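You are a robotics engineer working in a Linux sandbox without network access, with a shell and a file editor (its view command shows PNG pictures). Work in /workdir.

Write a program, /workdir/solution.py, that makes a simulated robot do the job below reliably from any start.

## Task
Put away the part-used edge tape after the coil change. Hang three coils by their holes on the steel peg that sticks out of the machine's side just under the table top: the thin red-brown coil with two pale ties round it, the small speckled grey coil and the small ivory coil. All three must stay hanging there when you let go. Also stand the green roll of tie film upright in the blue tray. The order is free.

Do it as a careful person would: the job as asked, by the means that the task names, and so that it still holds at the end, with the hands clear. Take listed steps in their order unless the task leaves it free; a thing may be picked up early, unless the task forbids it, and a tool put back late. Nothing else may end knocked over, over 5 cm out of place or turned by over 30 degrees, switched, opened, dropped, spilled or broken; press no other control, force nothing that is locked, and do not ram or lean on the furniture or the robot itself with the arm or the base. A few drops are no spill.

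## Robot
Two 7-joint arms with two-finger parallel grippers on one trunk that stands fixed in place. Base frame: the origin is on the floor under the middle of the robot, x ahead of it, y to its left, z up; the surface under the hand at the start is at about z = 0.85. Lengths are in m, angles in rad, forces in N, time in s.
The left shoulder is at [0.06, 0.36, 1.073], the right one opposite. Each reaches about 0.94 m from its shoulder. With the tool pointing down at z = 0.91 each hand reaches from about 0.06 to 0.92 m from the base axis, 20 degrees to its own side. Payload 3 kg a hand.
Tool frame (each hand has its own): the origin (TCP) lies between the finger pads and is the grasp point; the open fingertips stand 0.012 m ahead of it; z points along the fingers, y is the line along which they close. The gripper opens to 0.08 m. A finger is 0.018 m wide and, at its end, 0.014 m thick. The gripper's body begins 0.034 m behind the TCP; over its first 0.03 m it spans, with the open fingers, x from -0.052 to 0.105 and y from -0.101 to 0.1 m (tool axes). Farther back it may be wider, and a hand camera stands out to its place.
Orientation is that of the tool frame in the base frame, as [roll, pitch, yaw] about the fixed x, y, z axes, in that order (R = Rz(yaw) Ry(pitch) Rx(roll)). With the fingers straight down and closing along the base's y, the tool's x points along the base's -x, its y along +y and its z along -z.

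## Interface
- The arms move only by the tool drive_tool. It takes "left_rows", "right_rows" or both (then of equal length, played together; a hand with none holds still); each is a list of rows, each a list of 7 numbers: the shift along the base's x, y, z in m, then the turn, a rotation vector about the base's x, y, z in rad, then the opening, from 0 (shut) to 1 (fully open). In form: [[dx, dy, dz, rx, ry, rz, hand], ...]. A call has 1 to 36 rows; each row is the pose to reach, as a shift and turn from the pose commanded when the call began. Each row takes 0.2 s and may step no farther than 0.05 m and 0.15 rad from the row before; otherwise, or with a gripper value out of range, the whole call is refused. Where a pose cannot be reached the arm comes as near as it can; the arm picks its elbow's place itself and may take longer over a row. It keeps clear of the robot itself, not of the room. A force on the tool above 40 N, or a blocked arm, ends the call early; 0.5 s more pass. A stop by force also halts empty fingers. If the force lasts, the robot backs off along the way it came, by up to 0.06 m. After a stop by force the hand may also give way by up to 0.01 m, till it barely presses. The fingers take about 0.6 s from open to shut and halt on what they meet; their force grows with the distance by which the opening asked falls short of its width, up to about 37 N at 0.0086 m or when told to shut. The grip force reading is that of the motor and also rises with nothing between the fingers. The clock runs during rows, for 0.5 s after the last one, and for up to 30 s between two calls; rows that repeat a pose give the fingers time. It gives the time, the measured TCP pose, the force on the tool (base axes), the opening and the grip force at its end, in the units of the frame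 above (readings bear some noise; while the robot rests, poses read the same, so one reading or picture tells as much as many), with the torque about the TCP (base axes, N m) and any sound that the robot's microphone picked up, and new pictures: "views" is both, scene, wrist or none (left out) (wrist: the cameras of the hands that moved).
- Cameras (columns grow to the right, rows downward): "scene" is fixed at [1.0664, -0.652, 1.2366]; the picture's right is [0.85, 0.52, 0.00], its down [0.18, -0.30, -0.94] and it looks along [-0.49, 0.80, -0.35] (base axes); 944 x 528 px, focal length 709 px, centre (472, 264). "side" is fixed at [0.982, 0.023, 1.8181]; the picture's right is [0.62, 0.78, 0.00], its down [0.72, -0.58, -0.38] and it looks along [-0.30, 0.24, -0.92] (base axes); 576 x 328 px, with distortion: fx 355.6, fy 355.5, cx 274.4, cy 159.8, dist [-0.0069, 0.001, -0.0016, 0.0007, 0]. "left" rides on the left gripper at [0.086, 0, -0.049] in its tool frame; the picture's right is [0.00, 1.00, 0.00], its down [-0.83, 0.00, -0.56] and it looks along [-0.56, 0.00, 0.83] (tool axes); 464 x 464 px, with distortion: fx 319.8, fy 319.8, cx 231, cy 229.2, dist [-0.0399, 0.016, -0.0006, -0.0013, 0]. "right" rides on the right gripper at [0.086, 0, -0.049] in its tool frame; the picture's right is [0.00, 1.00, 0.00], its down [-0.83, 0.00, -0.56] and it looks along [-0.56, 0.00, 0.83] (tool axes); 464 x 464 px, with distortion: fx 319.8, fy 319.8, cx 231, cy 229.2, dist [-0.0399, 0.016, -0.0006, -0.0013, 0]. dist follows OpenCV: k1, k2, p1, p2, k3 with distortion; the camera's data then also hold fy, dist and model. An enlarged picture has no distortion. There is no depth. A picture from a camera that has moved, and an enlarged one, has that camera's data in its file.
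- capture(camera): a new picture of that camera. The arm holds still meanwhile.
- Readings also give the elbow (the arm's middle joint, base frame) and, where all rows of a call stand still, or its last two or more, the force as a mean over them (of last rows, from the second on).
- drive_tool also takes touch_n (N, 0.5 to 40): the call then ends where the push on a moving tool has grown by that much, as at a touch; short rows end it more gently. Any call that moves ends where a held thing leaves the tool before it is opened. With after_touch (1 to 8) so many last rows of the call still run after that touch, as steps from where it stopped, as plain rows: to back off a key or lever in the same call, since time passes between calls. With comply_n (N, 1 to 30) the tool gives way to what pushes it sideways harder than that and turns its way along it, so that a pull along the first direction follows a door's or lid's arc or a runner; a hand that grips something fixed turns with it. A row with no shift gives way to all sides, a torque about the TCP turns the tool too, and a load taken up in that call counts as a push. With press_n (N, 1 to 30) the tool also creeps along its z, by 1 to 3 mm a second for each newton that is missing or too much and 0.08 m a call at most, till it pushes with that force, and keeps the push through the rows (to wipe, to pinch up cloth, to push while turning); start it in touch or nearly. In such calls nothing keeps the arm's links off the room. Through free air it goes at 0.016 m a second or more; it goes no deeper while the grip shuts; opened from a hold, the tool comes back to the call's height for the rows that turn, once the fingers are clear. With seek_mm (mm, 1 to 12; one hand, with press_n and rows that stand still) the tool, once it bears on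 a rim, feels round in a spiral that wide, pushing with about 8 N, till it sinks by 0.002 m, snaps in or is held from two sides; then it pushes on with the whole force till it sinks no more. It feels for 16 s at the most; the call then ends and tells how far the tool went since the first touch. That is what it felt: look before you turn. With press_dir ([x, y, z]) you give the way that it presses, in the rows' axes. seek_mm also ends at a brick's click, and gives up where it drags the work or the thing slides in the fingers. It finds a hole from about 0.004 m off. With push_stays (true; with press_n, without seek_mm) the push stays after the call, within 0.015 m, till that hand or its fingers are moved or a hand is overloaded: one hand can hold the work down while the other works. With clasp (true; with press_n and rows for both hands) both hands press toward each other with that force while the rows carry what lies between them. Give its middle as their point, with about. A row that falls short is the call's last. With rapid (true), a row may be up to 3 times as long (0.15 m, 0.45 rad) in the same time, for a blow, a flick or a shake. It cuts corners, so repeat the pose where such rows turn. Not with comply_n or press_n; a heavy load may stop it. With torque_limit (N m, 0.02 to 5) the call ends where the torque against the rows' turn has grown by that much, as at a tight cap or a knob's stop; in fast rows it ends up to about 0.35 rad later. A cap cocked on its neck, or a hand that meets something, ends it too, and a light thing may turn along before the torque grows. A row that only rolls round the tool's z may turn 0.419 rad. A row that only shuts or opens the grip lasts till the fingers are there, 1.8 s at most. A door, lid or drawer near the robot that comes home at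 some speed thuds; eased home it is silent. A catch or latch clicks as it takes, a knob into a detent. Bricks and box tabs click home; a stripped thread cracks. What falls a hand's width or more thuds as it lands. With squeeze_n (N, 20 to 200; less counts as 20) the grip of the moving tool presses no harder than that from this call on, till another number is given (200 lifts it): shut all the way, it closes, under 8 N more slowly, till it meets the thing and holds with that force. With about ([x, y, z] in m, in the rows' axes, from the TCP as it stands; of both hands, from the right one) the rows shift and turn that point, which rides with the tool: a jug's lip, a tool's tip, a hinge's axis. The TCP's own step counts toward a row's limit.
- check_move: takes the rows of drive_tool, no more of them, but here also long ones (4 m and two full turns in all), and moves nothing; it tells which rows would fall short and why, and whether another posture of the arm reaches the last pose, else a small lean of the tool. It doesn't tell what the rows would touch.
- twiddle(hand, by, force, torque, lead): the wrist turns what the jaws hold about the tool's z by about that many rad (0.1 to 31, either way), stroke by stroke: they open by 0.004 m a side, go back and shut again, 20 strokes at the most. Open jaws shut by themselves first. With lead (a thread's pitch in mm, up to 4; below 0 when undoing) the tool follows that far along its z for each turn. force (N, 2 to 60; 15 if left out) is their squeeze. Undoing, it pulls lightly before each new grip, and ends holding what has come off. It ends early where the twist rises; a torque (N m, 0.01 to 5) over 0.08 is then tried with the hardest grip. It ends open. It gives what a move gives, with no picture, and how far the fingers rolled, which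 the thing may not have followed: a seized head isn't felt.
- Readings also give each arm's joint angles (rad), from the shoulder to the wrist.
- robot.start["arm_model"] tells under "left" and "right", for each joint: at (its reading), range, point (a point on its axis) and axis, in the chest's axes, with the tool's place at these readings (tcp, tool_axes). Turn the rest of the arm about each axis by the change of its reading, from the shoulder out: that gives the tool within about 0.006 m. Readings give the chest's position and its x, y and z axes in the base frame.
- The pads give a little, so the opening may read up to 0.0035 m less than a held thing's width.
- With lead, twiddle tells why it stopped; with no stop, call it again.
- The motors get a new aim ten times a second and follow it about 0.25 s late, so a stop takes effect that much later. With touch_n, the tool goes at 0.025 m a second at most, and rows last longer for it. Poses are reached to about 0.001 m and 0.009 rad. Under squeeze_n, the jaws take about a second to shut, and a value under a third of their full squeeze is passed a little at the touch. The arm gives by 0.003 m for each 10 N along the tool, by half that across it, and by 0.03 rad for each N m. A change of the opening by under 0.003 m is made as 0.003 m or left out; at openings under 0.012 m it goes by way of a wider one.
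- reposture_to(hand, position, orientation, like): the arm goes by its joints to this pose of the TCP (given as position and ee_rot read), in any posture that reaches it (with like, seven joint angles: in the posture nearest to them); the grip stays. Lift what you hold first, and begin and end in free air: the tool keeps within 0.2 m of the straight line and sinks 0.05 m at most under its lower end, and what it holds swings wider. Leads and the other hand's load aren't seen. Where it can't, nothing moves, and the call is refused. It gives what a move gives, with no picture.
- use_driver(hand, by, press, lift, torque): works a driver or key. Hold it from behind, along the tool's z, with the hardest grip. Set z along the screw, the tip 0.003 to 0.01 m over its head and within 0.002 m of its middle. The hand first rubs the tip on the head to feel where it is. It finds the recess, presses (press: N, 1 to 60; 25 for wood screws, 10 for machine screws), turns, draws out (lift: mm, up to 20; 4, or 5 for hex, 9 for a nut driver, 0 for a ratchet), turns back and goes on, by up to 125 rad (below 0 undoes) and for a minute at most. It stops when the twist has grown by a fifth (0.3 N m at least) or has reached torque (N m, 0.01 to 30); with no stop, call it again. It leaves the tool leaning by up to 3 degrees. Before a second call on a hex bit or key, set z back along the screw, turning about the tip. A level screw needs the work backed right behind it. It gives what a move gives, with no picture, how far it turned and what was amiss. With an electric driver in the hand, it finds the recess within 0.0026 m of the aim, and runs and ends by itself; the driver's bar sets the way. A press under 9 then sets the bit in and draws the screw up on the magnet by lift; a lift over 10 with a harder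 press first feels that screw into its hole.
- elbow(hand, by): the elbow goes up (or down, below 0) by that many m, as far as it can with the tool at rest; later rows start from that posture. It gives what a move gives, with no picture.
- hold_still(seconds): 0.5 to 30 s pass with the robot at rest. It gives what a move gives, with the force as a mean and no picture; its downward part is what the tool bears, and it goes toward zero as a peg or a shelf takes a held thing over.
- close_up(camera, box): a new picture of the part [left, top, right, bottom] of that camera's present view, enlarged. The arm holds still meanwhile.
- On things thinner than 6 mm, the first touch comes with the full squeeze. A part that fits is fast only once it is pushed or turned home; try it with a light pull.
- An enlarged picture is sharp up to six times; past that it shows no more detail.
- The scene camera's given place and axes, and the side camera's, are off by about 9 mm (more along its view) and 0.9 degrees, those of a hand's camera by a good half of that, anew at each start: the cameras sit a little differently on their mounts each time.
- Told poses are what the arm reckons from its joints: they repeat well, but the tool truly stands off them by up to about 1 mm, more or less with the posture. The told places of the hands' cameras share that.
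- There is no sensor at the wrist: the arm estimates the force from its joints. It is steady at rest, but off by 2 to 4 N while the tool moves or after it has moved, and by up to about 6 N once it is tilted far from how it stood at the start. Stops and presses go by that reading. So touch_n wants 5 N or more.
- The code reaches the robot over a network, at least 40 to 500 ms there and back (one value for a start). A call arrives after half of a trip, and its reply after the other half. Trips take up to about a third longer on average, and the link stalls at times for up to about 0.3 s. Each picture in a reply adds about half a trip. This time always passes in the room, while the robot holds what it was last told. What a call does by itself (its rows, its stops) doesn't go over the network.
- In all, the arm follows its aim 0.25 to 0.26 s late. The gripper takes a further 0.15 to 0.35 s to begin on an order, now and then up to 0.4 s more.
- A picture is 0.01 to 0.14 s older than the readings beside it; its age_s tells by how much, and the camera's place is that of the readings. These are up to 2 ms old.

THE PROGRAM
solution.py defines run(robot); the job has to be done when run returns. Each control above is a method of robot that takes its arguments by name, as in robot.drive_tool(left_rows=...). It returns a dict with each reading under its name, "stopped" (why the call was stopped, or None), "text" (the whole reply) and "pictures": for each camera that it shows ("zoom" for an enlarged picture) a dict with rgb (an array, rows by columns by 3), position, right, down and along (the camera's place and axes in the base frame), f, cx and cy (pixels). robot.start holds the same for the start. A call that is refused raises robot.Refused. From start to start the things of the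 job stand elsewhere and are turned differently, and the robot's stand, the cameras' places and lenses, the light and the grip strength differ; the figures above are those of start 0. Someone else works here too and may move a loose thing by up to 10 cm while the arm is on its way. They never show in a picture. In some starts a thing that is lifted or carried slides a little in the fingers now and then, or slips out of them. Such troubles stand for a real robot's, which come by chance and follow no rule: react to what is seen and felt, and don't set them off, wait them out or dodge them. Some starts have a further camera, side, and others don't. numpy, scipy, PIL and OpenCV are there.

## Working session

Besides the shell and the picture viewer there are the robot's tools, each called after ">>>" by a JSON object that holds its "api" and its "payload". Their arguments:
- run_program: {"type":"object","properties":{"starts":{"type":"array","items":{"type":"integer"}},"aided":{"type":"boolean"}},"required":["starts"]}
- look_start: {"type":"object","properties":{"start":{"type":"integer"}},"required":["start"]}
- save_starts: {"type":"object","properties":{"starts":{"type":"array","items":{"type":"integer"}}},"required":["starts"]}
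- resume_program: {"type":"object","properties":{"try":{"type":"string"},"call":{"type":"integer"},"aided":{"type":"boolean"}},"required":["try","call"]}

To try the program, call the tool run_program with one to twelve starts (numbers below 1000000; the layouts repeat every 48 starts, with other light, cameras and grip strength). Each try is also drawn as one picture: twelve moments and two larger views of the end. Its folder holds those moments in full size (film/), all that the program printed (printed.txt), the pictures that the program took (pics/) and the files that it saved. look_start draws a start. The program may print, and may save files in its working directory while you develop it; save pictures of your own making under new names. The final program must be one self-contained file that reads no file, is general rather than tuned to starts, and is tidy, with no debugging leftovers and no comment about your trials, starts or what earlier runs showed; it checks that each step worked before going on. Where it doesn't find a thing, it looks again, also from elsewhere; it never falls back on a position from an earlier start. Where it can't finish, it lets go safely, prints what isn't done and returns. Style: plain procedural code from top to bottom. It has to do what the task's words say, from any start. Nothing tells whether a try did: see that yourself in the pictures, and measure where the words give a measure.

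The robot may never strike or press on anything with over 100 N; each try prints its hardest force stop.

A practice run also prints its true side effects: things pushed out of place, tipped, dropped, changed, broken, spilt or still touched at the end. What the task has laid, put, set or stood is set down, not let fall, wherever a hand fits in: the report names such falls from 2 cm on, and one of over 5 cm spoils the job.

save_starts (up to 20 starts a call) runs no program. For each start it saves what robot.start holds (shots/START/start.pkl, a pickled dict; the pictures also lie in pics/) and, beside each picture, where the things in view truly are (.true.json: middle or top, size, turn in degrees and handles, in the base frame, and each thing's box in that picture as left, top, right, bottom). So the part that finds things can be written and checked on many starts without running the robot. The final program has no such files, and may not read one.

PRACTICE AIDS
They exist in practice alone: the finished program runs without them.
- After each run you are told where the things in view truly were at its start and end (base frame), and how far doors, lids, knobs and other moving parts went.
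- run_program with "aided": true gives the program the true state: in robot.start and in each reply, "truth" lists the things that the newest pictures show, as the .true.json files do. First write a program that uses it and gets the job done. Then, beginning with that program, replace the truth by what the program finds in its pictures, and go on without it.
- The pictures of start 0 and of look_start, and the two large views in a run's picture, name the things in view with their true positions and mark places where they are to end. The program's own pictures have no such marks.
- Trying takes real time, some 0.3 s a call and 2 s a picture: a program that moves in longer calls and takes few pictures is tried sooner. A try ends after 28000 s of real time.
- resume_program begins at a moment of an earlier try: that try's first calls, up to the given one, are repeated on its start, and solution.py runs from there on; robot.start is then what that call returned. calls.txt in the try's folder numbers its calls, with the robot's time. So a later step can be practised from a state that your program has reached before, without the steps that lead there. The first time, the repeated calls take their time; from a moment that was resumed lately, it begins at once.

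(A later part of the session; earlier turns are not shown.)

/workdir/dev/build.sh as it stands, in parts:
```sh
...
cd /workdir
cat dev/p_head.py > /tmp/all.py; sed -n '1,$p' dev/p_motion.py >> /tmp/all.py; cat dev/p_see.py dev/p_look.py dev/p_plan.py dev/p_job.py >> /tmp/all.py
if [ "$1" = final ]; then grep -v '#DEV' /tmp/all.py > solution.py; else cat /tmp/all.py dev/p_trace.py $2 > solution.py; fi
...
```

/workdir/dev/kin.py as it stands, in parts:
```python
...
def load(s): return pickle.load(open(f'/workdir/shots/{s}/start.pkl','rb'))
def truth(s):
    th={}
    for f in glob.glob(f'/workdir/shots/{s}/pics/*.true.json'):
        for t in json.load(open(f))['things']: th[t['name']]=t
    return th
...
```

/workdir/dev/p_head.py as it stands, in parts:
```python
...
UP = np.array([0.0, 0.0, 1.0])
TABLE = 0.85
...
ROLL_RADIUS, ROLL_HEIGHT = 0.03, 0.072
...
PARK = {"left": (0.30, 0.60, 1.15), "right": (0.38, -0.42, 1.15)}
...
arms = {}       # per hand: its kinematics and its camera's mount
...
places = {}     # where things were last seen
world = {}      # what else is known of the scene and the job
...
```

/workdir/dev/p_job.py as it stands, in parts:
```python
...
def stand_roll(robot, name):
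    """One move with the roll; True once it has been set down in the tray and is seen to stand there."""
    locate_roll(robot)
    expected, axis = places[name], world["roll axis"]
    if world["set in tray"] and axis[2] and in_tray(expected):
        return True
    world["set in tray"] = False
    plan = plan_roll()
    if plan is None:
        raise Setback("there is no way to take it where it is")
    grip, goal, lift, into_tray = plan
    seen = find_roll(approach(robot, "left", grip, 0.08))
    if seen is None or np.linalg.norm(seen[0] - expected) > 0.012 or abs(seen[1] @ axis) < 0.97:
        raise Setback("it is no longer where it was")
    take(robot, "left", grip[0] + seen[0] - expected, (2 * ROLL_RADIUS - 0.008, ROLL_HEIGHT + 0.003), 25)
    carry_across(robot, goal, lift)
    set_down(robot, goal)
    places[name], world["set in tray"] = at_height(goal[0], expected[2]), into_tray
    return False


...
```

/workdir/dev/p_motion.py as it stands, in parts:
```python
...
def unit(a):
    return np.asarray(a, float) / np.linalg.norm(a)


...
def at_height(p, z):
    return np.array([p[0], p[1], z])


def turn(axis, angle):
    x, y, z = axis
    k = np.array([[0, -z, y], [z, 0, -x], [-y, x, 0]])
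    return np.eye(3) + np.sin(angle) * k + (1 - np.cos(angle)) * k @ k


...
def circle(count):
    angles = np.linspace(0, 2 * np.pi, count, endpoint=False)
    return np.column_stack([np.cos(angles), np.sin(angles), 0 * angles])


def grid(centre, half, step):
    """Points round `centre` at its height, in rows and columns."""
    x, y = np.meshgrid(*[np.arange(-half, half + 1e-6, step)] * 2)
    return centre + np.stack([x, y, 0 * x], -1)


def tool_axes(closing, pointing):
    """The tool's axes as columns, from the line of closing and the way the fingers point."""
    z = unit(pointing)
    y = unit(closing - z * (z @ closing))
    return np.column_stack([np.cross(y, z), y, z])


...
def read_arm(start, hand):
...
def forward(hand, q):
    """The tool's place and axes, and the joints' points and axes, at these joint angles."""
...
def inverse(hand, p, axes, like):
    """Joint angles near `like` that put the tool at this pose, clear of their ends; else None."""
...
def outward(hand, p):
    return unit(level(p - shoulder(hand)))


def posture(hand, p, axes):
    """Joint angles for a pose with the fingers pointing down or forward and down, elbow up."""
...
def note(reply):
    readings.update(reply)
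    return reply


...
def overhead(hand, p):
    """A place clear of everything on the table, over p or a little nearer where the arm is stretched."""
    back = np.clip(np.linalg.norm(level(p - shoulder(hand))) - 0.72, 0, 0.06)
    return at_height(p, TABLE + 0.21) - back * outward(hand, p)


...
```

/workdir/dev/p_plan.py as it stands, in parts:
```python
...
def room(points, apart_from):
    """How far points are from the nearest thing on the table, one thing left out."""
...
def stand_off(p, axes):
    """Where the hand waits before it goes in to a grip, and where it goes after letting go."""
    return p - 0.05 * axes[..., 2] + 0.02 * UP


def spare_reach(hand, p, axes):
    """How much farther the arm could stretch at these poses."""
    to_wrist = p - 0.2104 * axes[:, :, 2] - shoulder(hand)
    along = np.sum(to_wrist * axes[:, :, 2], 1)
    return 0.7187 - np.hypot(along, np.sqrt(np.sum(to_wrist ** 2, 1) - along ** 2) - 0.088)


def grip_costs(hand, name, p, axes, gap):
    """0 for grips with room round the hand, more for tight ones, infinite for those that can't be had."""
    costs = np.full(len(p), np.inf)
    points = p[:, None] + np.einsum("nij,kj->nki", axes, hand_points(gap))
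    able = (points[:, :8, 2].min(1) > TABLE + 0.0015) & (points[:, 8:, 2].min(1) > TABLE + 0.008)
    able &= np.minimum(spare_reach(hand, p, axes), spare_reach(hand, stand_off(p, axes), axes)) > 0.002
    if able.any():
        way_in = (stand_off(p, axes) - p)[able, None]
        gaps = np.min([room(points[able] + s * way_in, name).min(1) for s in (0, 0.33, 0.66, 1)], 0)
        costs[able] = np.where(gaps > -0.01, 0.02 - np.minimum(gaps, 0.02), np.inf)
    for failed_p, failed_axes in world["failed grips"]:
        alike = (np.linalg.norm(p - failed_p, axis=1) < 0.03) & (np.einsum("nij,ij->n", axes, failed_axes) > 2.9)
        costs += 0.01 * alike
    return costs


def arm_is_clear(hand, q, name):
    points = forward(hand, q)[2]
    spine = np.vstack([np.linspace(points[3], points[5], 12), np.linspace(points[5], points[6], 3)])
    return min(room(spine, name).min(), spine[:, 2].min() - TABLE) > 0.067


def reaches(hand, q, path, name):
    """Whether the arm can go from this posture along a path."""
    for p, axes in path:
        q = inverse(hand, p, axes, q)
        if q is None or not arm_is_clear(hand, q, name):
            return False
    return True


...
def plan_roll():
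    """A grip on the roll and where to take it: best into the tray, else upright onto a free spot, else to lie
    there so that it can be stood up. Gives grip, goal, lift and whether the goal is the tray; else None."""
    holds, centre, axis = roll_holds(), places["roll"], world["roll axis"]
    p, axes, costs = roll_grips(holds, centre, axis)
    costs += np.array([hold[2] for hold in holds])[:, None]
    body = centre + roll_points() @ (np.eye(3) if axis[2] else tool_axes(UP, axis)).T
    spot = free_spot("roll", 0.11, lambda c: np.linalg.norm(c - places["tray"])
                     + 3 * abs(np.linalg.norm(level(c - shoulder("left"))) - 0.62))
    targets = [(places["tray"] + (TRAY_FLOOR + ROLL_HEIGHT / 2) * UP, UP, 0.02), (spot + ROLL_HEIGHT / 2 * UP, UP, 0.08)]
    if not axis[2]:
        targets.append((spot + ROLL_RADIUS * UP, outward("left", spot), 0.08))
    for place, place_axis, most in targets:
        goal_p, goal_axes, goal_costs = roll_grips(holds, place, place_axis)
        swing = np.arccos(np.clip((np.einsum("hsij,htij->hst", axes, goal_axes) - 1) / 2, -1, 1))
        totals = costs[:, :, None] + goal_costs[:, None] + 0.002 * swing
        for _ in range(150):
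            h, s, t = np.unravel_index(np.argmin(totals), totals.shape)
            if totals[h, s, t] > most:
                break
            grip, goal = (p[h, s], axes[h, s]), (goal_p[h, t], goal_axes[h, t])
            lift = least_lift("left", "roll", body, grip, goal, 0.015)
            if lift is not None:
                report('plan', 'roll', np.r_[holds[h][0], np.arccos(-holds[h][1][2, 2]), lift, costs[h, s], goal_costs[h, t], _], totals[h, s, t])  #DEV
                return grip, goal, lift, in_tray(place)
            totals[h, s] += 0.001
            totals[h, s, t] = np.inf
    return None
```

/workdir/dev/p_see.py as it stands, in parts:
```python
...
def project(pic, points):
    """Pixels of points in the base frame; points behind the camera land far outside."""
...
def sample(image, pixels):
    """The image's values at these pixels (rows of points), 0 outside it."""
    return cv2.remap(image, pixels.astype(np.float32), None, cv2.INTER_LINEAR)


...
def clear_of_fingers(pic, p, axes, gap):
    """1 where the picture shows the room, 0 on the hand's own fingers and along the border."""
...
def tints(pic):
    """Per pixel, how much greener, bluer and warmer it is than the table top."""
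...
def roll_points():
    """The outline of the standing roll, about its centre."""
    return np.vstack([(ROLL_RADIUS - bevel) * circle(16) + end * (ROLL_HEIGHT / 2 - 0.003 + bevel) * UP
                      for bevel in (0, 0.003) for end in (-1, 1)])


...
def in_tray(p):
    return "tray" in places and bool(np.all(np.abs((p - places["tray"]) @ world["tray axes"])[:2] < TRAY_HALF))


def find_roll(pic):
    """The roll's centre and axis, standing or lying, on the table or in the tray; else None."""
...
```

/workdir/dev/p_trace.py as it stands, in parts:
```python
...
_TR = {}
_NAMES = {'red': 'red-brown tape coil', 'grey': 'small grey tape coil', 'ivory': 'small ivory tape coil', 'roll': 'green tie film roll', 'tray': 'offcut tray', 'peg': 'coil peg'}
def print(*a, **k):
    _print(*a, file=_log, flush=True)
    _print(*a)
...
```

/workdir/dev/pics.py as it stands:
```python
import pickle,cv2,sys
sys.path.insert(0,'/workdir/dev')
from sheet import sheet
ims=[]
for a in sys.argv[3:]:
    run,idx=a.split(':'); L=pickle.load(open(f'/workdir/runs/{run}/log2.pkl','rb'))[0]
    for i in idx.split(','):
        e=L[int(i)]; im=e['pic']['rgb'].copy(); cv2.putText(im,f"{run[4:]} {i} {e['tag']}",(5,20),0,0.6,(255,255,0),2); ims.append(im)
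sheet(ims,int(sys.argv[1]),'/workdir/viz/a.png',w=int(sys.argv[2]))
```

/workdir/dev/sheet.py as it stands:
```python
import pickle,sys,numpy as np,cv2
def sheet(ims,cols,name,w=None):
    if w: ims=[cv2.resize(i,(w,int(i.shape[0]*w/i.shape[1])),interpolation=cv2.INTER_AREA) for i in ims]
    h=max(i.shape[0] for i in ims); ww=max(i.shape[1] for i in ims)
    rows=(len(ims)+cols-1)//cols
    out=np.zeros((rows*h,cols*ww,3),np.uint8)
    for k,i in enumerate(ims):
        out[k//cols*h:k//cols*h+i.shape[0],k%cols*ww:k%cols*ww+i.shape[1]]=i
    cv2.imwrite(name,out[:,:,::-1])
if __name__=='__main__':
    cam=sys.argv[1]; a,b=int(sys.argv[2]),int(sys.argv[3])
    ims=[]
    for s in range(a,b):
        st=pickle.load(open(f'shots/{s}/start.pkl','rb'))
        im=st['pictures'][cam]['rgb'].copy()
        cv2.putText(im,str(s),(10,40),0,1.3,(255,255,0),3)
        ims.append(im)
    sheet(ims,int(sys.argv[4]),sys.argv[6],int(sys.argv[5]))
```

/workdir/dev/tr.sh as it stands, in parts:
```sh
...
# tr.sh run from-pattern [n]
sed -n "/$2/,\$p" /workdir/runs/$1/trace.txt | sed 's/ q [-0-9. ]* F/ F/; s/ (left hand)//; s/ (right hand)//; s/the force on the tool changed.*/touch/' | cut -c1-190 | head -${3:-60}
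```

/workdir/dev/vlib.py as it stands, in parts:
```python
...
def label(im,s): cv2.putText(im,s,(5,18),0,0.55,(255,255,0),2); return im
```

View /workdir/viz/a.png

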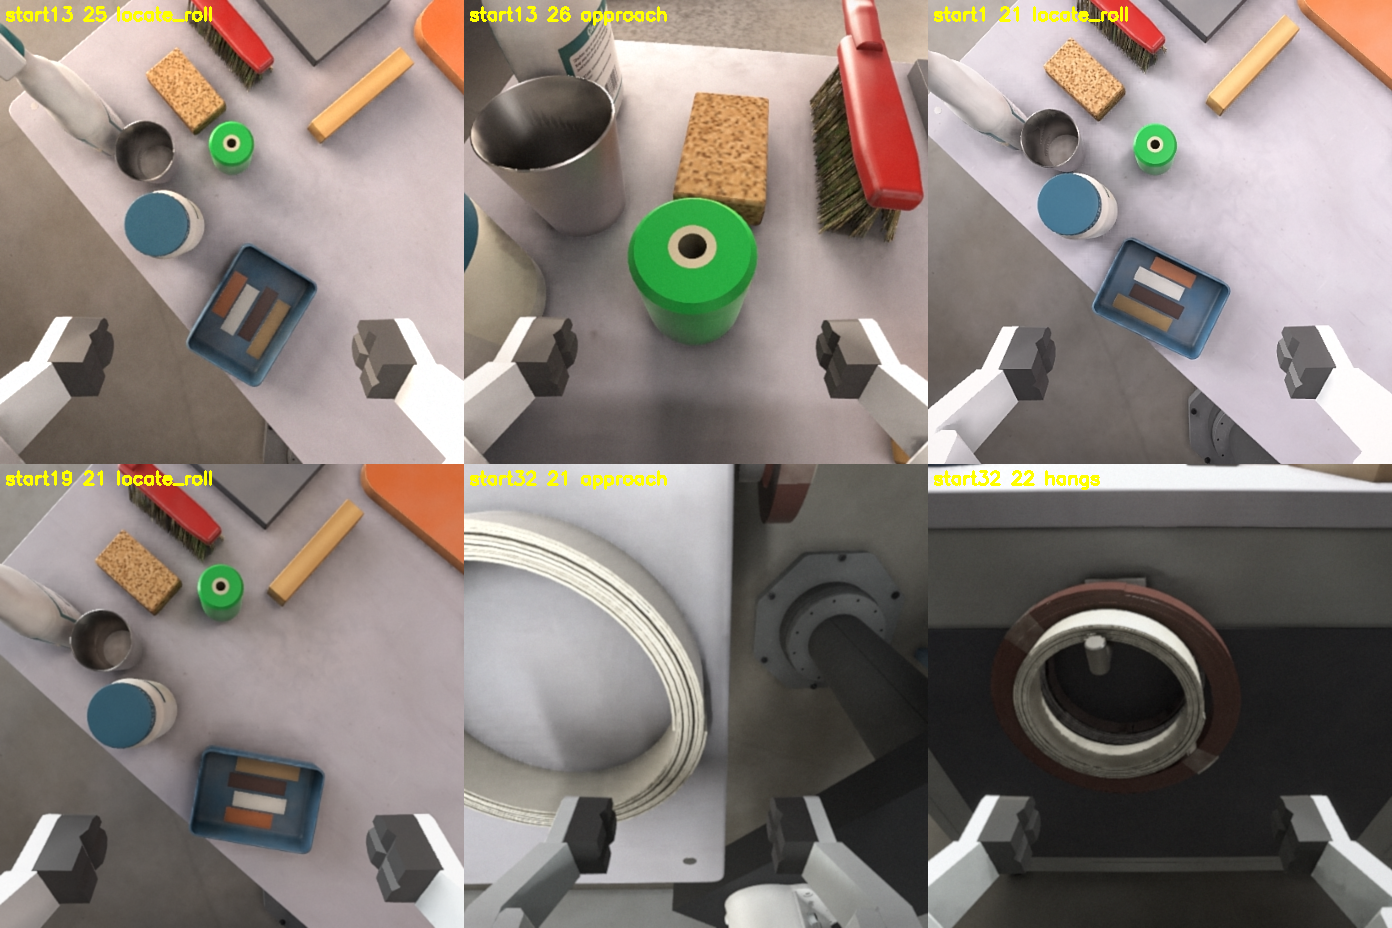

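```bash
cd /workdir; cat > dev/off.py <<'E'
import sys,time,pickle,numpy as np
sys.path.insert(0,'/workdir/dev')
import kin
for part in 'p_head p_motion p_see p_look p_plan p_job'.split():
    exec(compile(open(f'/workdir/dev/{part}.py').read(),part,'exec'))
def report(*a): world['last']=a
def trace(*a): pass
def keep(*a): pass
st=kin.load(0); note(st)
for h in PARK: arms[h]=read_arm(st,h)
U=unit([1,1,0]); V=np.cross(UP,U)
_L,_pl,_w=pickle.load(open('/workdir/runs/012_start13/log2.pkl','rb'))
_P13=np.array(kin.truth(13)['coil peg']['top'])
_CL=_w['clutter'].data-_P13[:2]
def setup(s):
    th=kin.truth(s); P=np.array(th['coil peg']['top'])
    places.clear(); world.clear()
    world.update({"done": [], "brought": set(), "failed grips": [], "set in tray": False})
    places['jar']=at_height(P+.693*U+.31*V,TABLE); places['cup']=at_height(P+.783*U+.27*V,TABLE)
    places['tray']=at_height(th['offcut tray']['top'],TABLE); world['tray axes']=turn(UP,np.radians(th['offcut tray']['yaw']))
    places['stud']=P-.061*U+.017*UP; world['inward']=U
    world['clutter']=cKDTree(_CL+P[:2])
    places['roll']=np.array(th['green tie film roll']['centre']); world['roll axis']=UP
    return P
E
cat > /tmp/t1.py <<'E'
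exec(open('/workdir/dev/off.py').read())
import re
def spine_room(q):
    P=forward('left',q)[2]
    a=np.linspace(P[3],P[5],12); b=np.linspace(P[5],P[6],3)
    return room(a,'roll')[-5:].round(3),room(b,'roll').round(3),P[5].round(3),P[3].round(3)
for s,q in ((13,[0.35,1.36,-0.80,0.77,-0.45,0.66,-1.58]),(1,[0.49,1.28,-0.73,0.89,-0.58,0.74,-1.45]),(1,[0.29,1.18,-0.32,0.84,-0.54,0.85,-1.71])):
    setup(s); q=np.array(q); p,ax=forward('left',q)[:2]
    print(s,p.round(3),spine_room(q))
    high=(overhead('left',stand_off(p,ax)),ax); q2=posture('left',*high); q2=inverse('left',stand_off(p,ax),ax,q2); q2=inverse('left',p,ax,q2)
    print('   plan',q2.round(2),spine_room(q2))
import glob
for d in sorted(glob.glob('/workdir/runs/01[12]*')):
    s=int(d.split('start')[1]); setup(s)
    for l in open(d+'/trace.txt'):
        if l.startswith('  l') and ('take>feel' in l or 'set_down>' in l):
            q=np.array([float(x) for x in re.search(r' q (.*) F',l).group(1).split()])
            a,b,w,e=spine_room(q); print(s,l.split()[2],'%.3f %.3f'%(a.min(),b.min()),w,re.search(r' e (\S*)',l).group(1))
E
python3 /tmp/t1.py
```

```text
13 [0.953 0.419 0.925] (array([0.142, 0.135, 0.129, 0.122, 0.116]), array([0.116, 0.094, 0.08 ]), array([0.768, 0.324, 1.011]), array([0.382, 0.306, 1.083]))
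   plan [ 0.37  1.38 -0.86  0.78 -0.38  0.65 -1.6 ] (array([0.14 , 0.134, 0.127, 0.12 , 0.114]), array([0.114, 0.093, 0.08 ]), array([0.767, 0.323, 1.009]), array([0.381, 0.302, 1.081]))
1 [0.933 0.332 0.921] (array([0.154, 0.145, 0.137, 0.129, 0.121]), array([0.121, 0.095, 0.116]), array([0.751, 0.24 , 1.016]), array([0.369, 0.258, 1.105]))
   plan [ 0.51  1.29 -0.77  0.89 -0.53  0.73 -1.47] (array([0.152, 0.144, 0.136, 0.128, 0.12 ]), array([0.12 , 0.094, 0.116]), array([0.75 , 0.24 , 1.015]), array([0.368, 0.255, 1.103]))
1 [0.921 0.324 0.9  ] (array([0.174, 0.167, 0.159, 0.152, 0.144]), array([0.144, 0.11 , 0.113]), array([0.758, 0.255, 1.039]), array([0.376, 0.293, 1.121]))
   plan [ 0.29  1.18 -0.33  0.84 -0.53  0.85 -1.71] (array([0.174, 0.167, 0.159, 0.152, 0.144]), array([0.144, 0.11 , 0.113]), array([0.758, 0.255, 1.039]), array([0.376, 0.293, 1.121]))
0 take>feel 0.177 0.139 [0.715 0.297 1.072] 0.5/0.004
0 set_down>carry_by_feel 0.408 0.368 [0.421 0.225 1.077] 5.7/0.002
0 set_down>let_go 0.409 0.366 [0.421 0.224 1.144] 0.2/0.000
0 take>feel 0.169 0.101 [0.761 0.446 1.064] 0.2/0.005
0 set_down>carry_by_feel 0.175 0.109 [0.59 0.52 1.07] 6.4/0.003
0 set_down>let_go 0.235 0.158 [0.573 0.501 1.13 ] 0.8/0.002
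1 take>feel 0.182 0.092 [0.691 0.148 1.077] 0.5/0.006
1 set_down>carry_by_feel 0.259 0.276 [0.435 0.075 1.074] 6.1/0.003
1 set_down>let_go 0.274 0.280 [0.432 0.072 1.146] 0.9/0.002
1 take>feel 0.121 0.095 [0.751 0.24  1.016] 5.9/0.007
1 take>feel 0.119 0.092 [0.75  0.243 1.014] 6.6/0.012
1 take>feel 0.144 0.110 [0.758 0.255 1.039] 0.4/0.003
1 set_down>carry_by_feel 0.309 0.294 [ 0.498 -0.013  1.087] 6.3/0.004
1 set_down>let_go 0.333 0.329 [ 0.473 -0.041  1.138] 0.7/0.001
1 take>feel 0.217 0.211 [0.559 0.084 1.112] 0.5/0.003
1 set_down>carry_by_feel 0.199 0.119 [0.627 0.342 1.12 ] 5.8/0.003
1 set_down>let_go 0.206 0.122 [0.626 0.343 1.185] 0.8/0.000
11 take>feel 0.182 0.129 [0.721 0.166 1.077] 0.4/0.004
11 set_down>carry_by_feel 0.227 0.205 [0.429 0.13  1.078] 7.0/0.005
11 set_down>let_go 0.251 0.200 [0.428 0.129 1.146] 0.4/0.002
11 take>feel 0.154 0.119 [0.761 0.315 1.049] 0.2/0.004
11 set_down>carry_by_feel 0.200 0.091 [0.511 0.285 1.095] 6.4/0.004
11 set_down>let_go 0.248 0.146 [0.472 0.26  1.143] 0.8/0.000
13 take>feel 0.183 0.113 [0.695 0.196 1.078] 0.4/0.005
13 set_down>carry_by_feel 0.289 0.306 [0.426 0.13  1.077] 6.4/0.004
13 set_down>let_go 0.303 0.311 [0.423 0.126 1.146] 0.2/0.000
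13 take>feel 0.116 0.080 [0.768 0.324 1.011] 22.1/0.015
13 take>feel 0.114 0.081 [0.769 0.326 1.009] 22.5/0.021
19 take>feel 0.094 0.094 [0.771 0.308 1.068] 0.3/0.002
19 take>feel 0.087 0.087 [0.77  0.308 1.018] 0.5/0.002
19 set_down>carry_by_feel 0.265 0.249 [ 0.547 -0.115  1.065] 8.2/0.002
19 set_down>let_go 0.303 0.296 [ 0.537 -0.165  1.097] 0.7/0.002
19 take>feel 0.217 0.150 [0.529 0.101 1.112] 0.9/0.004
19 set_down>carry_by_feel 0.218 0.121 [0.559 0.297 1.121] 6.5/0.004
19 set_down>let_go 0.222 0.153 [0.558 0.302 1.19 ] 0.5/0.000
21 take>feel 0.186 0.122 [0.675 0.365 1.081] 0.3/0.005
21 set_down>carry_by_feel 0.245 0.192 [0.433 0.222 1.077] 5.9/0.006
21 set_down>let_go 0.253 0.192 [0.43  0.217 1.148] 0.5/0.000
21 take>feel 0.164 0.118 [0.763 0.485 1.062] 0.3/0.005
21 set_down>carry_by_feel 0.217 0.107 [0.587 0.403 1.112] 6.3/0.006
21 set_down>let_go 0.275 0.166 [0.591 0.369 1.17 ] 0.6/0.003
26 take>feel 0.181 0.147 [0.693 0.229 1.076] 0.8/0.004
26 set_down>carry_by_feel 0.296 0.249 [0.414 0.186 1.077] 6.1/0.007
26 set_down>let_go 0.300 0.251 [0.411 0.182 1.145] 0.6/0.000
26 take>feel 0.156 0.090 [0.772 0.383 1.051] 0.8/0.005
26 set_down>carry_by_feel 0.208 0.099 [0.691 0.318 1.103] 6.1/0.004
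26 set_down>let_go 0.260 0.153 [0.706 0.285 1.155] 0.7/0.002
3 take>feel 0.181 0.101 [0.688 0.266 1.076] 0.7/0.004
3 set_down>carry_by_feel 0.255 0.266 [0.41  0.184 1.075] 6.6/0.004
3 set_down>let_go 0.267 0.267 [0.409 0.183 1.146] 0.7/0.000
3 take>feel 0.129 0.097 [0.772 0.375 1.024] 0.3/0.003
3 set_down>carry_by_feel 0.289 0.240 [0.551 0.12  1.07 ] 6.3/0.003
3 set_down>let_go 0.316 0.280 [0.533 0.081 1.119] 0.4/0.000
3 take>feel 0.220 0.156 [0.585 0.243 1.115] 0.3/0.002
3 set_down>carry_by_feel 0.222 0.115 [0.61  0.43  1.117] 6.5/0.002
3 set_down>let_go 0.243 0.167 [0.609 0.424 1.187] 0.9/0.003
32 take>feel 0.156 0.156 [0.742 0.239 1.051] 1.0/0.002
32 set_down>carry_by_feel 0.277 0.216 [0.368 0.211 1.051] 8.6/0.001
32 set_down>let_go 0.294 0.222 [0.35  0.208 1.12 ] 0.3/0.000
32 take>feel 0.105 0.090 [0.77  0.406 1.   ] 0.8/0.001
32 set_down>carry_by_feel 0.144 0.081 [0.478 0.393 1.039] 5.7/0.002
32 set_down>let_go 0.189 0.128 [0.443 0.367 1.084] 0.9/0.003
35 take>feel 0.106 0.065 [0.746 0.362 1.087] 0.2/0.002
35 set_down>carry_by_feel 0.201 0.121 [0.505 0.325 1.096] 5.9/0.002
35 set_down>let_go 0.268 0.175 [0.49  0.322 1.165] 0.9/0.000
5 take>feel 0.181 0.126 [0.706 0.371 1.076] 0.3/0.002
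5 set_down>carry_by_feel 0.324 0.295 [0.461 0.243 1.075] 6.3/0.004
5 set_down>let_go 0.325 0.291 [0.461 0.242 1.146] 0.5/0.000
5 take>feel 0.165 0.097 [0.639 0.573 1.06 ] 0.5/0.001
5 set_down>carry_by_feel 0.169 0.109 [0.518 0.51  1.064] 6.8/0.005
5 set_down>let_go 0.236 0.177 [0.5   0.5   1.131] 0.7/0.002
```

```bash
cd /workdir; cat > /tmp/t1.py <<'E'
exec(open('/workdir/dev/off.py').read())
import re,glob
def bulge(q):
    _,_,P,A=forward('left',q)
    out=[]
    for sg in (1,-1):
        # flat disc cap: radius .045 at .125 along axis 6
        e1=unit(P[3]-P[5]); e2=np.cross(A[5],e1)
        pts=P[5]+sg*.125*A[5]+.04*circle(12)@np.array([e1,e2,A[5]])
        out.append(room(pts,'roll').min())
    return np.round(out,3),A[5].round(2),room(P[5]+np.outer([.08,-.08],A[5]),'roll').round(3)
for d in sorted(glob.glob('/workdir/runs/01[12]*')):
    s=int(d.split('start')[1]); setup(s)
    for l in open(d+'/trace.txt'):
        if l.startswith('  l') and ('take>feel' in l or 'set_down>carry' in l):
            q=np.array([float(x) for x in re.search(r' q (.*) F',l).group(1).split()])
            b=bulge(q)
            if b[0].min()<.07: print(s,l.split()[2],*b,re.search(r' e (\S*)',l).group(1))
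E
python3 /tmp/t1.py
```

```text
1 take>feel [ 0.134 -0.002] [0.34 0.27 0.9 ] [0.147 0.049] 5.9/0.007
1 take>feel [0.131 0.   ] [0.34 0.27 0.9 ] [0.145 0.046] 6.6/0.012
1 take>feel [0.119 0.03 ] [0.32 0.64 0.7 ] [0.114 0.089] 0.4/0.003
11 take>feel [0.129 0.04 ] [0.29 0.65 0.7 ] [0.125 0.098] 0.2/0.004
13 take>feel [ 0.128 -0.001] [0.25 0.34 0.91] [0.127 0.043] 22.1/0.015
13 take>feel [ 0.127 -0.001] [0.24 0.34 0.91] [0.125 0.042] 22.5/0.021
19 take>feel [0.022 0.062] [0.13 0.97 0.19] [0.052 0.109] 0.5/0.002
26 take>feel [0.117 0.069] [0.13 0.78 0.62] [0.119 0.106] 0.8/0.005
3 take>feel [0.124 0.021] [0.23 0.53 0.82] [0.13  0.063] 0.3/0.003
32 take>feel [0.085 0.035] [0.13 0.66 0.74] [0.096 0.046] 0.8/0.001
35 take>feel [0.067 0.153] [0.01 1.   0.  ] [0.106 0.123] 0.2/0.002
```

```bash
cd /workdir; python3 - <<'E'
import re
s=open('dev/p_plan.py').read()
old=s[s.index('def arm_is_clear'):s.index('def reaches')]
new='''def arm_is_clear(hand, q, name):
    """Whether forearm and wrist keep off everything; the forearm bulges to one side at the wrist."""
    _, _, points, axes = forward(hand, q)
    spine = np.vstack([np.linspace(points[3], points[5], 12), np.linspace(points[5], points[6], 3)])
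    rim = points[5] + (0.04 * circle(12) + 0.125 * UP) @ tool_axes(axes[4], -axes[5]).T
    bulge = np.linspace(rim, rim + 0.06 * axes[5] + 0.5 * (points[3] - points[5]), 5).reshape(-1, 3)
    return all(min(room(part, name).min(), part[:, 2].min() - TABLE) > needed
               for part, needed in ((spine, 0.067), (bulge, 0.012)))


'''
open('dev/p_plan.py','w').write(s.replace(old,new))
E
cat > /tmp/t2.py <<'E'
exec(open('/workdir/dev/off.py').read())
def search(leans,sides,tilts=range(15,76,5),shorts=(0,.005,.01,.015),ups=(.014,.021,.027)):
    c=places['roll']; out=outward('left',c)
    G=np.array(list(product(np.radians(np.arange(-60,75,4)),np.radians(tilts),leans,shorts,sides,ups)))
    R=Rotation.from_euler('xz',np.c_[G[:,2],G[:,0]+np.arctan2(out[1],out[0])]).as_matrix()
    Rz=Rotation.from_euler('z',G[:,:1]+np.arctan2(out[1],out[0])).as_matrix()
    base={t:tool_axes(np.array([0.,-1,0]),np.array([np.sin(t),0,-np.cos(t)])) for t in set(G[:,1])}
    ax=R@np.array([base[t] for t in G[:,1]])
    p=c+np.einsum('nij,nj->ni',Rz,np.c_[-G[:,3],-G[:,4],G[:,5]])
    ok=np.minimum(spare_reach('left',p,ax),spare_reach('left',stand_off(p,ax),ax))>.002
    ok&=np.array([np.min((c+roll_points()-a)@b[:,2])>-.031 for a,b in zip(p,ax)])
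    G,p,ax=G[ok],p[ok],ax[ok]
    gap=np.concatenate([.02-grip_costs('left','roll',p[i:i+2000],ax[i:i+2000],.08) for i in range(0,len(p),2000)])
    n=0
    for i in np.argsort(-gap+.01*np.abs(G[:,2])+.2*G[:,3]+.2*np.abs(G[:,4])+.002*G[:,1])[:1500]:
        if not np.isfinite(gap[i]): break
        n+=1
        q=posture('left',overhead('left',stand_off(p[i],ax[i])),ax[i])
        if q is not None and reaches('left',q,[(stand_off(p[i],ax[i]),ax[i]),(p[i],ax[i])],'roll'):
            return 'gap %.0f head %.0f tilt %.0f lean %.0f short %.0f side %.0f up %.0f n%d'%(1000*gap[i],*np.degrees(G[i,:3]),*(1000*G[i,3:]),n)
for s in map(int,sys.argv[1:]):
    setup(s)
    print(s,'plain ',search([0],[0]))
    print(s,'side  ',search([0],[0,.006]))
    print(s,'lean  ',search([0,.13,.26],[0]))
    print(s,'both  ',search([0,.13,.26],[0,.006]),flush=True)
E
python3 /tmp/t2.py 13 32 3 > /tmp/a.txt & python3 /tmp/t2.py 1 21 35 26 > /tmp/b.txt; wait; cat /tmp/a.txt /tmp/b.txt
```

```text
13 plain  gap -9 head 44 tilt 50 lean 0 short 15 side 0 up 21 n162
13 side   gap -3 head 44 tilt 50 lean 0 short 15 side 6 up 27 n180
13 lean   gap -2 head 40 tilt 50 lean 7 short 15 side 0 up 27 n386
13 both   gap 5 head 0 tilt 35 lean 15 short 0 side 6 up 27 n163
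32 plain  gap 20 head 28 tilt 50 lean 0 short 0 side 0 up 21 n1
32 side   gap 20 head 28 tilt 50 lean 0 short 0 side 0 up 21 n1
32 lean   gap 20 head 28 tilt 50 lean 0 short 0 side 0 up 21 n1
32 both   gap 20 head 28 tilt 50 lean 0 short 0 side 0 up 21 n1
3 plain  gap 20 head 60 tilt 50 lean 0 short 15 side 0 up 27 n1
3 side   gap 20 head 60 tilt 50 lean 0 short 15 side 0 up 27 n1
3 lean   gap 20 head 60 tilt 50 lean 0 short 15 side 0 up 27 n1
3 both   gap 20 head 60 tilt 50 lean 0 short 15 side 0 up 27 n1
1 plain  gap 20 head 60 tilt 55 lean 0 short 0 side 0 up 27 n1
1 side   gap 20 head 60 tilt 55 lean 0 short 0 side 0 up 27 n1
1 lean   gap 20 head 60 tilt 55 lean 0 short 0 side 0 up 27 n1
1 both   gap 20 head 60 tilt 55 lean 0 short 0 side 0 up 27 n1
21 plain  gap 20 head 56 tilt 45 lean 0 short 0 side 0 up 27 n1
21 side   gap 20 head 56 tilt 45 lean 0 short 0 side 0 up 27 n1
21 lean   gap 20 head 56 tilt 45 lean 0 short 0 side 0 up 27 n1
21 both   gap 20 head 56 tilt 45 lean 0 short 0 side 0 up 27 n1
35 plain  gap 20 head 72 tilt 55 lean 0 short 0 side 0 up 27 n1
35 side   gap 20 head 72 tilt 55 lean 0 short 0 side 0 up 27 n1
35 lean   gap 20 head 72 tilt 55 lean 0 short 0 side 0 up 27 n4
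35 both   gap 20 head 72 tilt 55 lean 0 short 0 side 0 up 27 n4
26 plain  gap 20 head 52 tilt 40 lean 0 short 0 side 0 up 27 n1
26 side   gap 20 head 52 tilt 40 lean 0 short 0 side 0 up 21 n1
26 lean   gap 20 head 52 tilt 40 lean 0 short 0 side 0 up 27 n1
26 both   gap 20 head 52 tilt 40 lean 0 short 0 side 0 up 27 n1
```

```bash
cd /workdir; sed -i '/^for s in map/,$d' /tmp/t2.py; cat >> /tmp/t2.py <<'E'
setup(13)
for lean in map(float,sys.argv[1:]):
    for side in (0,.004):
        for ups in ((.021,),(.027,)):
            print(lean,side,search([lean],[side],tilts=range(20,61,5),ups=ups),flush=True)
E
python3 /tmp/t2.py .2 .3  > /tmp/a.txt & python3 /tmp/t2.py .4 .5 > /tmp/b.txt; wait; cat /tmp/a.txt /tmp/b.txt
```

```text
0.2 0 None
0.2 0 gap -9 head 12 tilt 35 lean 11 short 5 side 0 up 27 n125
0.2 0.004 gap -4 head 36 tilt 50 lean 11 short 15 side 4 up 21 n87
0.2 0.004 gap -3 head 4 tilt 30 lean 11 short 10 side 4 up 27 n95
0.3 0 gap -1 head 4 tilt 35 lean 17 short 0 side 0 up 21 n55
0.3 0 gap 4 head 0 tilt 30 lean 17 short 10 side 0 up 27 n58
0.3 0.004 gap 9 head -4 tilt 30 lean 17 short 5 side 4 up 21 n16
0.3 0.004 gap 9 head -4 tilt 30 lean 17 short 5 side 4 up 27 n23
0.4 0 gap 16 head -12 tilt 25 lean 23 short 10 side 0 up 21 n6
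0.4 0 gap 16 head -12 tilt 25 lean 23 short 10 side 0 up 27 n9
0.4 0.004 gap 18 head -12 tilt 30 lean 23 short 0 side 4 up 21 n2
0.4 0.004 gap 20 head -12 tilt 30 lean 23 short 0 side 4 up 27 n1
0.5 0 gap 20 head -12 tilt 30 lean 29 short 0 side 0 up 21 n1
0.5 0 gap 20 head -12 tilt 30 lean 29 short 0 side 0 up 27 n2
0.5 0.004 gap 20 head -24 tilt 25 lean 29 short 0 side 4 up 21 n1
0.5 0.004 gap 20 head -24 tilt 25 lean 29 short 0 side 4 up 27 n1
```

```bash
cd /workdir; python3 dev/pics.py 3 464 012_start19:22,23,24,25,26,27 2>&1 | tail -2; grep -A3 "PIC 2[2-7]" runs/012_start19/trace.txt | grep -E "PIC|SEE"
```

```text
PIC 22 approach left
SEE roll roll 0.932 0.321 0.886 0.06 err 1 -1 0
PIC 23 locate_roll left
SEE tray tray 0.645 0.291 0.850 0.11 err -1 2 -4
SEE lying roll 0.982 0.295 0.880 0.05 err 1 1 1
SEE jar jar 0.778 0.441 0.850 0.05 
PIC 24 approach left
SEE lying roll 0.980 0.295 0.880 0.13 err -1 1 1
PIC 25 locate_roll left
SEE tray tray 0.647 0.292 0.850 0.11 err 1 3 -4
SEE roll roll 0.606 0.058 0.886 0.10 err -375 -236 7
SEE plan roll 0.000 0.000 0.021 0.000 0.060 0.001 0.000 0.000 0.00 
PIC 26 approach left
SEE roll roll 0.607 0.057 0.886 0.07 err -374 -237 7
PIC 27 locate_roll left
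SEE tray tray 0.645 0.291 0.850 0.13 err -1 2 -4
SEE roll roll 0.647 0.291 0.891 0.18 err 1 -1 0
SEE jar jar 0.780 0.440 0.850 0.04 
```

View /workdir/viz/a.png

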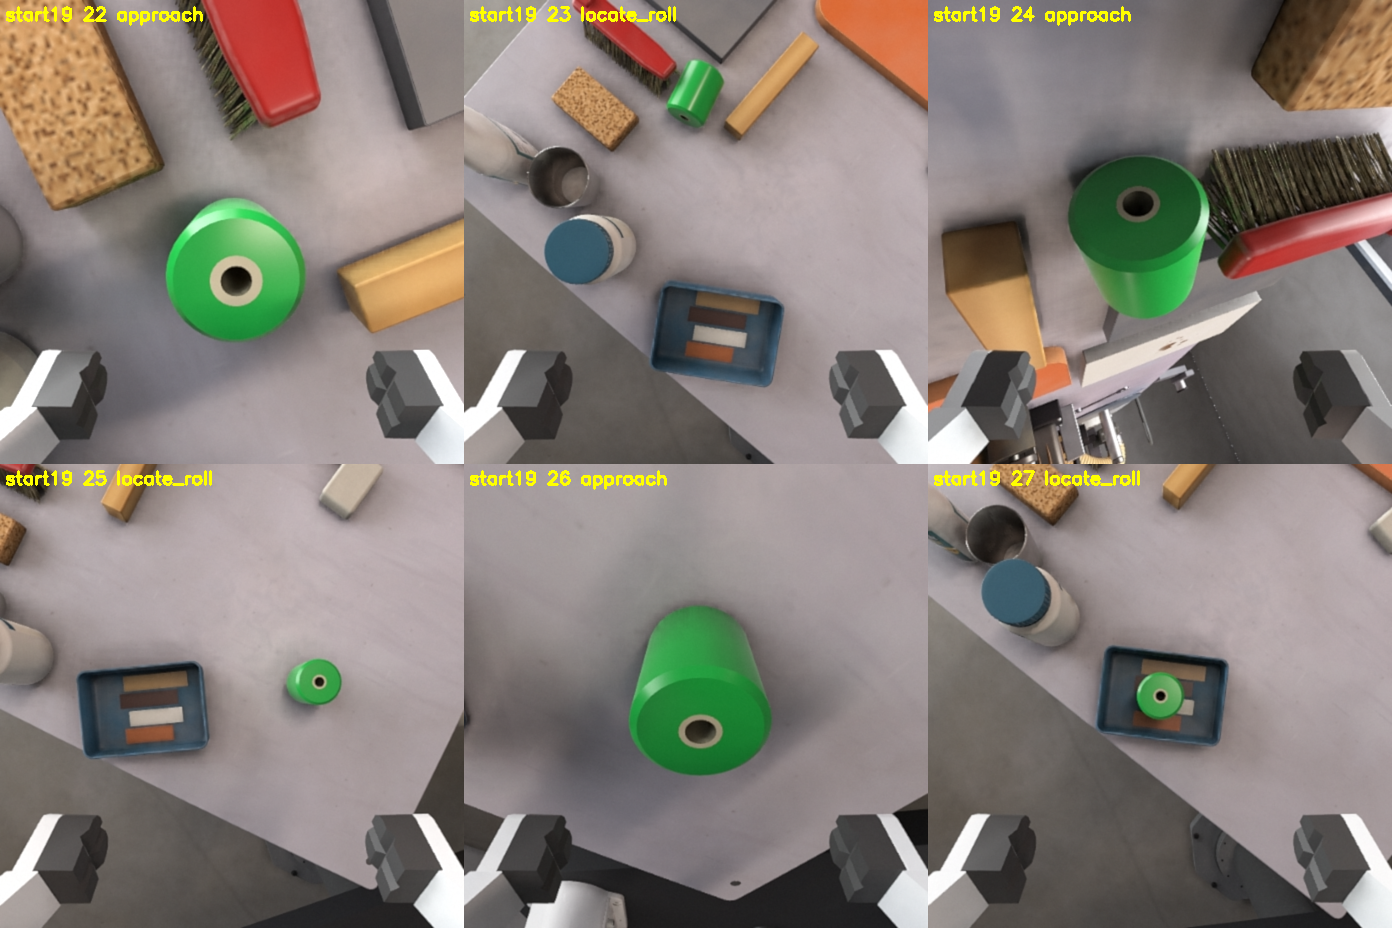

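```bash
cd /workdir; cat > /tmp/t3.py <<'E'
exec(open('/workdir/dev/off.py').read())
import glob
def core_radius(pic, centre, axis):
    face=grid(np.zeros(3),0.02,0.0005)@tool_axes(pic["right"],axis).T+centre+ROLL_HEIGHT/2*axis
    green=sample(tints(pic)[0],project(pic,face))
    patches,_=ndimage.label(ndimage.binary_fill_holes(green<np.percentile(green,70)/2))
    return 0.0005*np.sqrt(np.sum(patches==patches[40,40])/np.pi)
for d in sorted(glob.glob('/workdir/runs/01[12]*')):
    L,pl,w=pickle.load(open(d+'/log2.pkl','rb')); places.clear(); places['tray']=pl['tray']; world['tray axes']=w['tray axes']
    out=[]
    for i,e in enumerate(L):
        if e['hand']=='left' and e['tag'] in('approach','locate_roll') and i<29:
            pic=e['pic']; pic['clear']=clear_of_fingers(pic,*e['pose'],e['width'])
            r=find_roll(pic)
            if r is None: continue
            c,a=r; f=unit(pic['position']-c-ROLL_HEIGHT/2*a*np.sign((pic['position']-c)@a))@a
            out.append('%d%s %.1f (f%.2f d%.2f)'%(i,e['tag'][0],1000*core_radius(pic,c,a*np.sign(f)),f,np.linalg.norm(pic['position']-c)))
    print(d[-8:],' | '.join(out))
E
python3 /tmp/t3.py; echo; grep -h -A1 "take>feel" runs/0{09,10,11,12}*/trace.txt | grep -B1 -A0 "take>feel" | grep "take>feel" | grep -c stopped;  grep "take>feel" runs/0{09,10,11,12}*/trace.txt | grep stopped | sed 's/ q [-0-9. ]* F/ F/' | cut -c1-170
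```

```text
1_start0 23l 10.8 (f0.98 d0.45) | 24a 11.2 (f0.95 d0.17) | 25l 11.0 (f1.00 d0.44)
2_start1 21l 10.8 (f0.97 d0.48) | 22a 10.9 (f0.93 d0.19) | 23l 10.8 (f0.97 d0.48) | 24a 11.0 (f0.99 d0.19) | 25l 10.7 (f0.95 d0.49) | 26a 11.1 (f0.78 d0.18) | 27l 10.9 (f1.00 d0.46)
_start11 21l 10.9 (f0.94 d0.46) | 22a 11.0 (f0.99 d0.17) | 23l 10.8 (f1.00 d0.44)
_start13 25l 11.0 (f0.96 d0.47) | 26a 11.0 (f0.88 d0.18) | 27l 11.0 (f0.96 d0.47) | 28l 11.0 (f0.96 d0.46)
_start19 21l 11.0 (f0.95 d0.46) | 22a 11.1 (f0.95 d0.17) | 23l 22.4 (f0.28 d0.49) | 24a 9.1 (f-0.81 d0.16) | 25l 9.2 (f0.96 d0.46) | 26a 9.3 (f0.76 d0.16) | 27l 9.4 (f1.00 d0.44)
_start21 21l 10.9 (f0.95 d0.47) | 22a 11.0 (f1.00 d0.18) | 23l 10.9 (f1.00 d0.45)
_start26 21l 11.1 (f0.97 d0.46) | 22a 15.5 (f0.18 d0.14) | 23l 11.0 (f1.00 d0.44)
2_start3 25l 11.0 (f0.96 d0.45) | 26a 11.0 (f0.97 d0.16) | 27l 10.9 (f0.97 d0.45) | 28a 11.2 (f0.78 d0.16)
_start32 23l 11.1 (f0.94 d0.47) | 24a 11.1 (f0.98 d0.18) | 25l 11.0 (f1.00 d0.44)
_start35 21l 11.1 (f0.96 d0.45) | 22a 11.1 (f0.92 d0.17) | 23l 11.2 (f1.00 d0.43)
2_start5 21l 10.7 (f0.99 d0.45) | 22a 11.0 (f0.96 d0.17) | 23l 10.8 (f1.00 d0.44)

2
runs/012_start13/trace.txt:  l t391 take>feel p 0.954 0.420 0.928 e 22.1/0.015 F -0 -1 3 w 0.0797 g0 stopped in row 12 (left hand): the arm was blocked (forearm on someth
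runs/012_start13/trace.txt:  l t393 take>feel p 0.955 0.420 0.928 e 22.5/0.021 F -5 -2 1 w 0.0797 g0 stopped in row 4 (left hand): the arm was blocked (forearm on somethi
```

```bash
cd /workdir; grep -n -B14 -A6 "caught" runs/012_start19/trace.txt | sed 's/ q [-0-9. ]* F/ F/' | cut -c1-170; grep -h "SEE thread" runs/01[12]*/trace.txt | sort -k3,3 | awk '{print $3,$4,$5,$6,$7}' | column -c 200; grep "SEE stud" runs/012_start19/trace.txt
```

```text
79-SEE lying roll 0.932 0.330 0.880 0.21 err 1 8 -6
80-  r t116 approach>travel p 0.361 -0.046 1.060 e 0.6/0.001 F -0 0 2 w 0.0799 g0  
81-  r t117 take_coil>approach p 0.361 -0.045 0.934 e 0.4/0.003 F 0 -0 0 w 0.0627 g0  
82-PIC 14 approach right
83-SEE coil red 0.439 0.037 0.850 0.27 err -1 2 -11
84-  r t122 take>feel p 0.361 -0.045 0.864 e 0.3/0.003 F -0 -1 1 w 0.0627 g0  
85-  r t123 take>set_fingers p 0.361 -0.045 0.864 e 0.4/0.007 F -0 -1 2 w 0.0284 g21  
86-  r t124 carry_across>carry_to p 0.361 -0.045 0.909 e 0.6/0.009 F -2 -1 -5 w 0.0304 g21  
87-  r t128 carry_across>carry_to p 0.565 -0.284 0.908 e 0.9/0.005 F -1 -0 -4 w 0.0304 g21  
88-  r t130 hang_coil>carry_to p 0.421 -0.428 1.000 e 0.9/0.006 F -0 0 -5 w 0.0304 g21  
89-  r t138 hang_coil>thread p 0.435 -0.429 0.780 e 0.4/0.014 F 2 -0 -3 w 0.0310 g21  
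90-  r t143 hang_coil>thread p 0.487 -0.451 0.703 e 0.5/0.005 F -1 2 -4 w 0.0307 g21  
91-  r t144 thread>carry_to p 0.518 -0.420 0.699 e 1.2/0.011 F -0 -1 -3 w 0.0310 g21  
92-  r t147 push>carry_by_feel p 0.546 -0.391 0.695 e 16.1/0.009 F 1 -0 -5 w 0.0314 g21 stopped in row 10 (right hand): the force on the tool changed by as much as was as
93:setback (hang_coil red): it caught on the peg
94-  r t155 <module>>recover p 0.422 -0.433 0.810 e 0.6/0.014 F 3 -0 -4 w 0.0277 g21  
95-  r t163 <module>>recover p 0.482 -0.367 0.963 e 0.9/0.005 F -1 2 -4 w 0.0284 g21  
96-  r t168 <module>>recover p 0.361 -0.045 0.887 e 0.7/0.011 F -1 1 -2 w 0.0277 g22  
97-  r t170 recover>feel p 0.361 -0.045 0.862 e 2.4/0.011 F 1 0 1 w 0.0277 g21 stopped in row 6 (right hand): the force on the tool changed by as much as was asked; the c
98-  r t172 let_go>set_fingers p 0.361 -0.045 0.863 e 0.5/0.008 F 1 -1 4 w 0.0627 g0  
99-  r t174 recover>let_go p 0.362 -0.045 0.933 e 0.6/0.008 F 1 1 2 w 0.0627 g0  
SEE stud peg 0.464 -0.313 0.775 0.47 err -60 0 18bash: column: command not found
```

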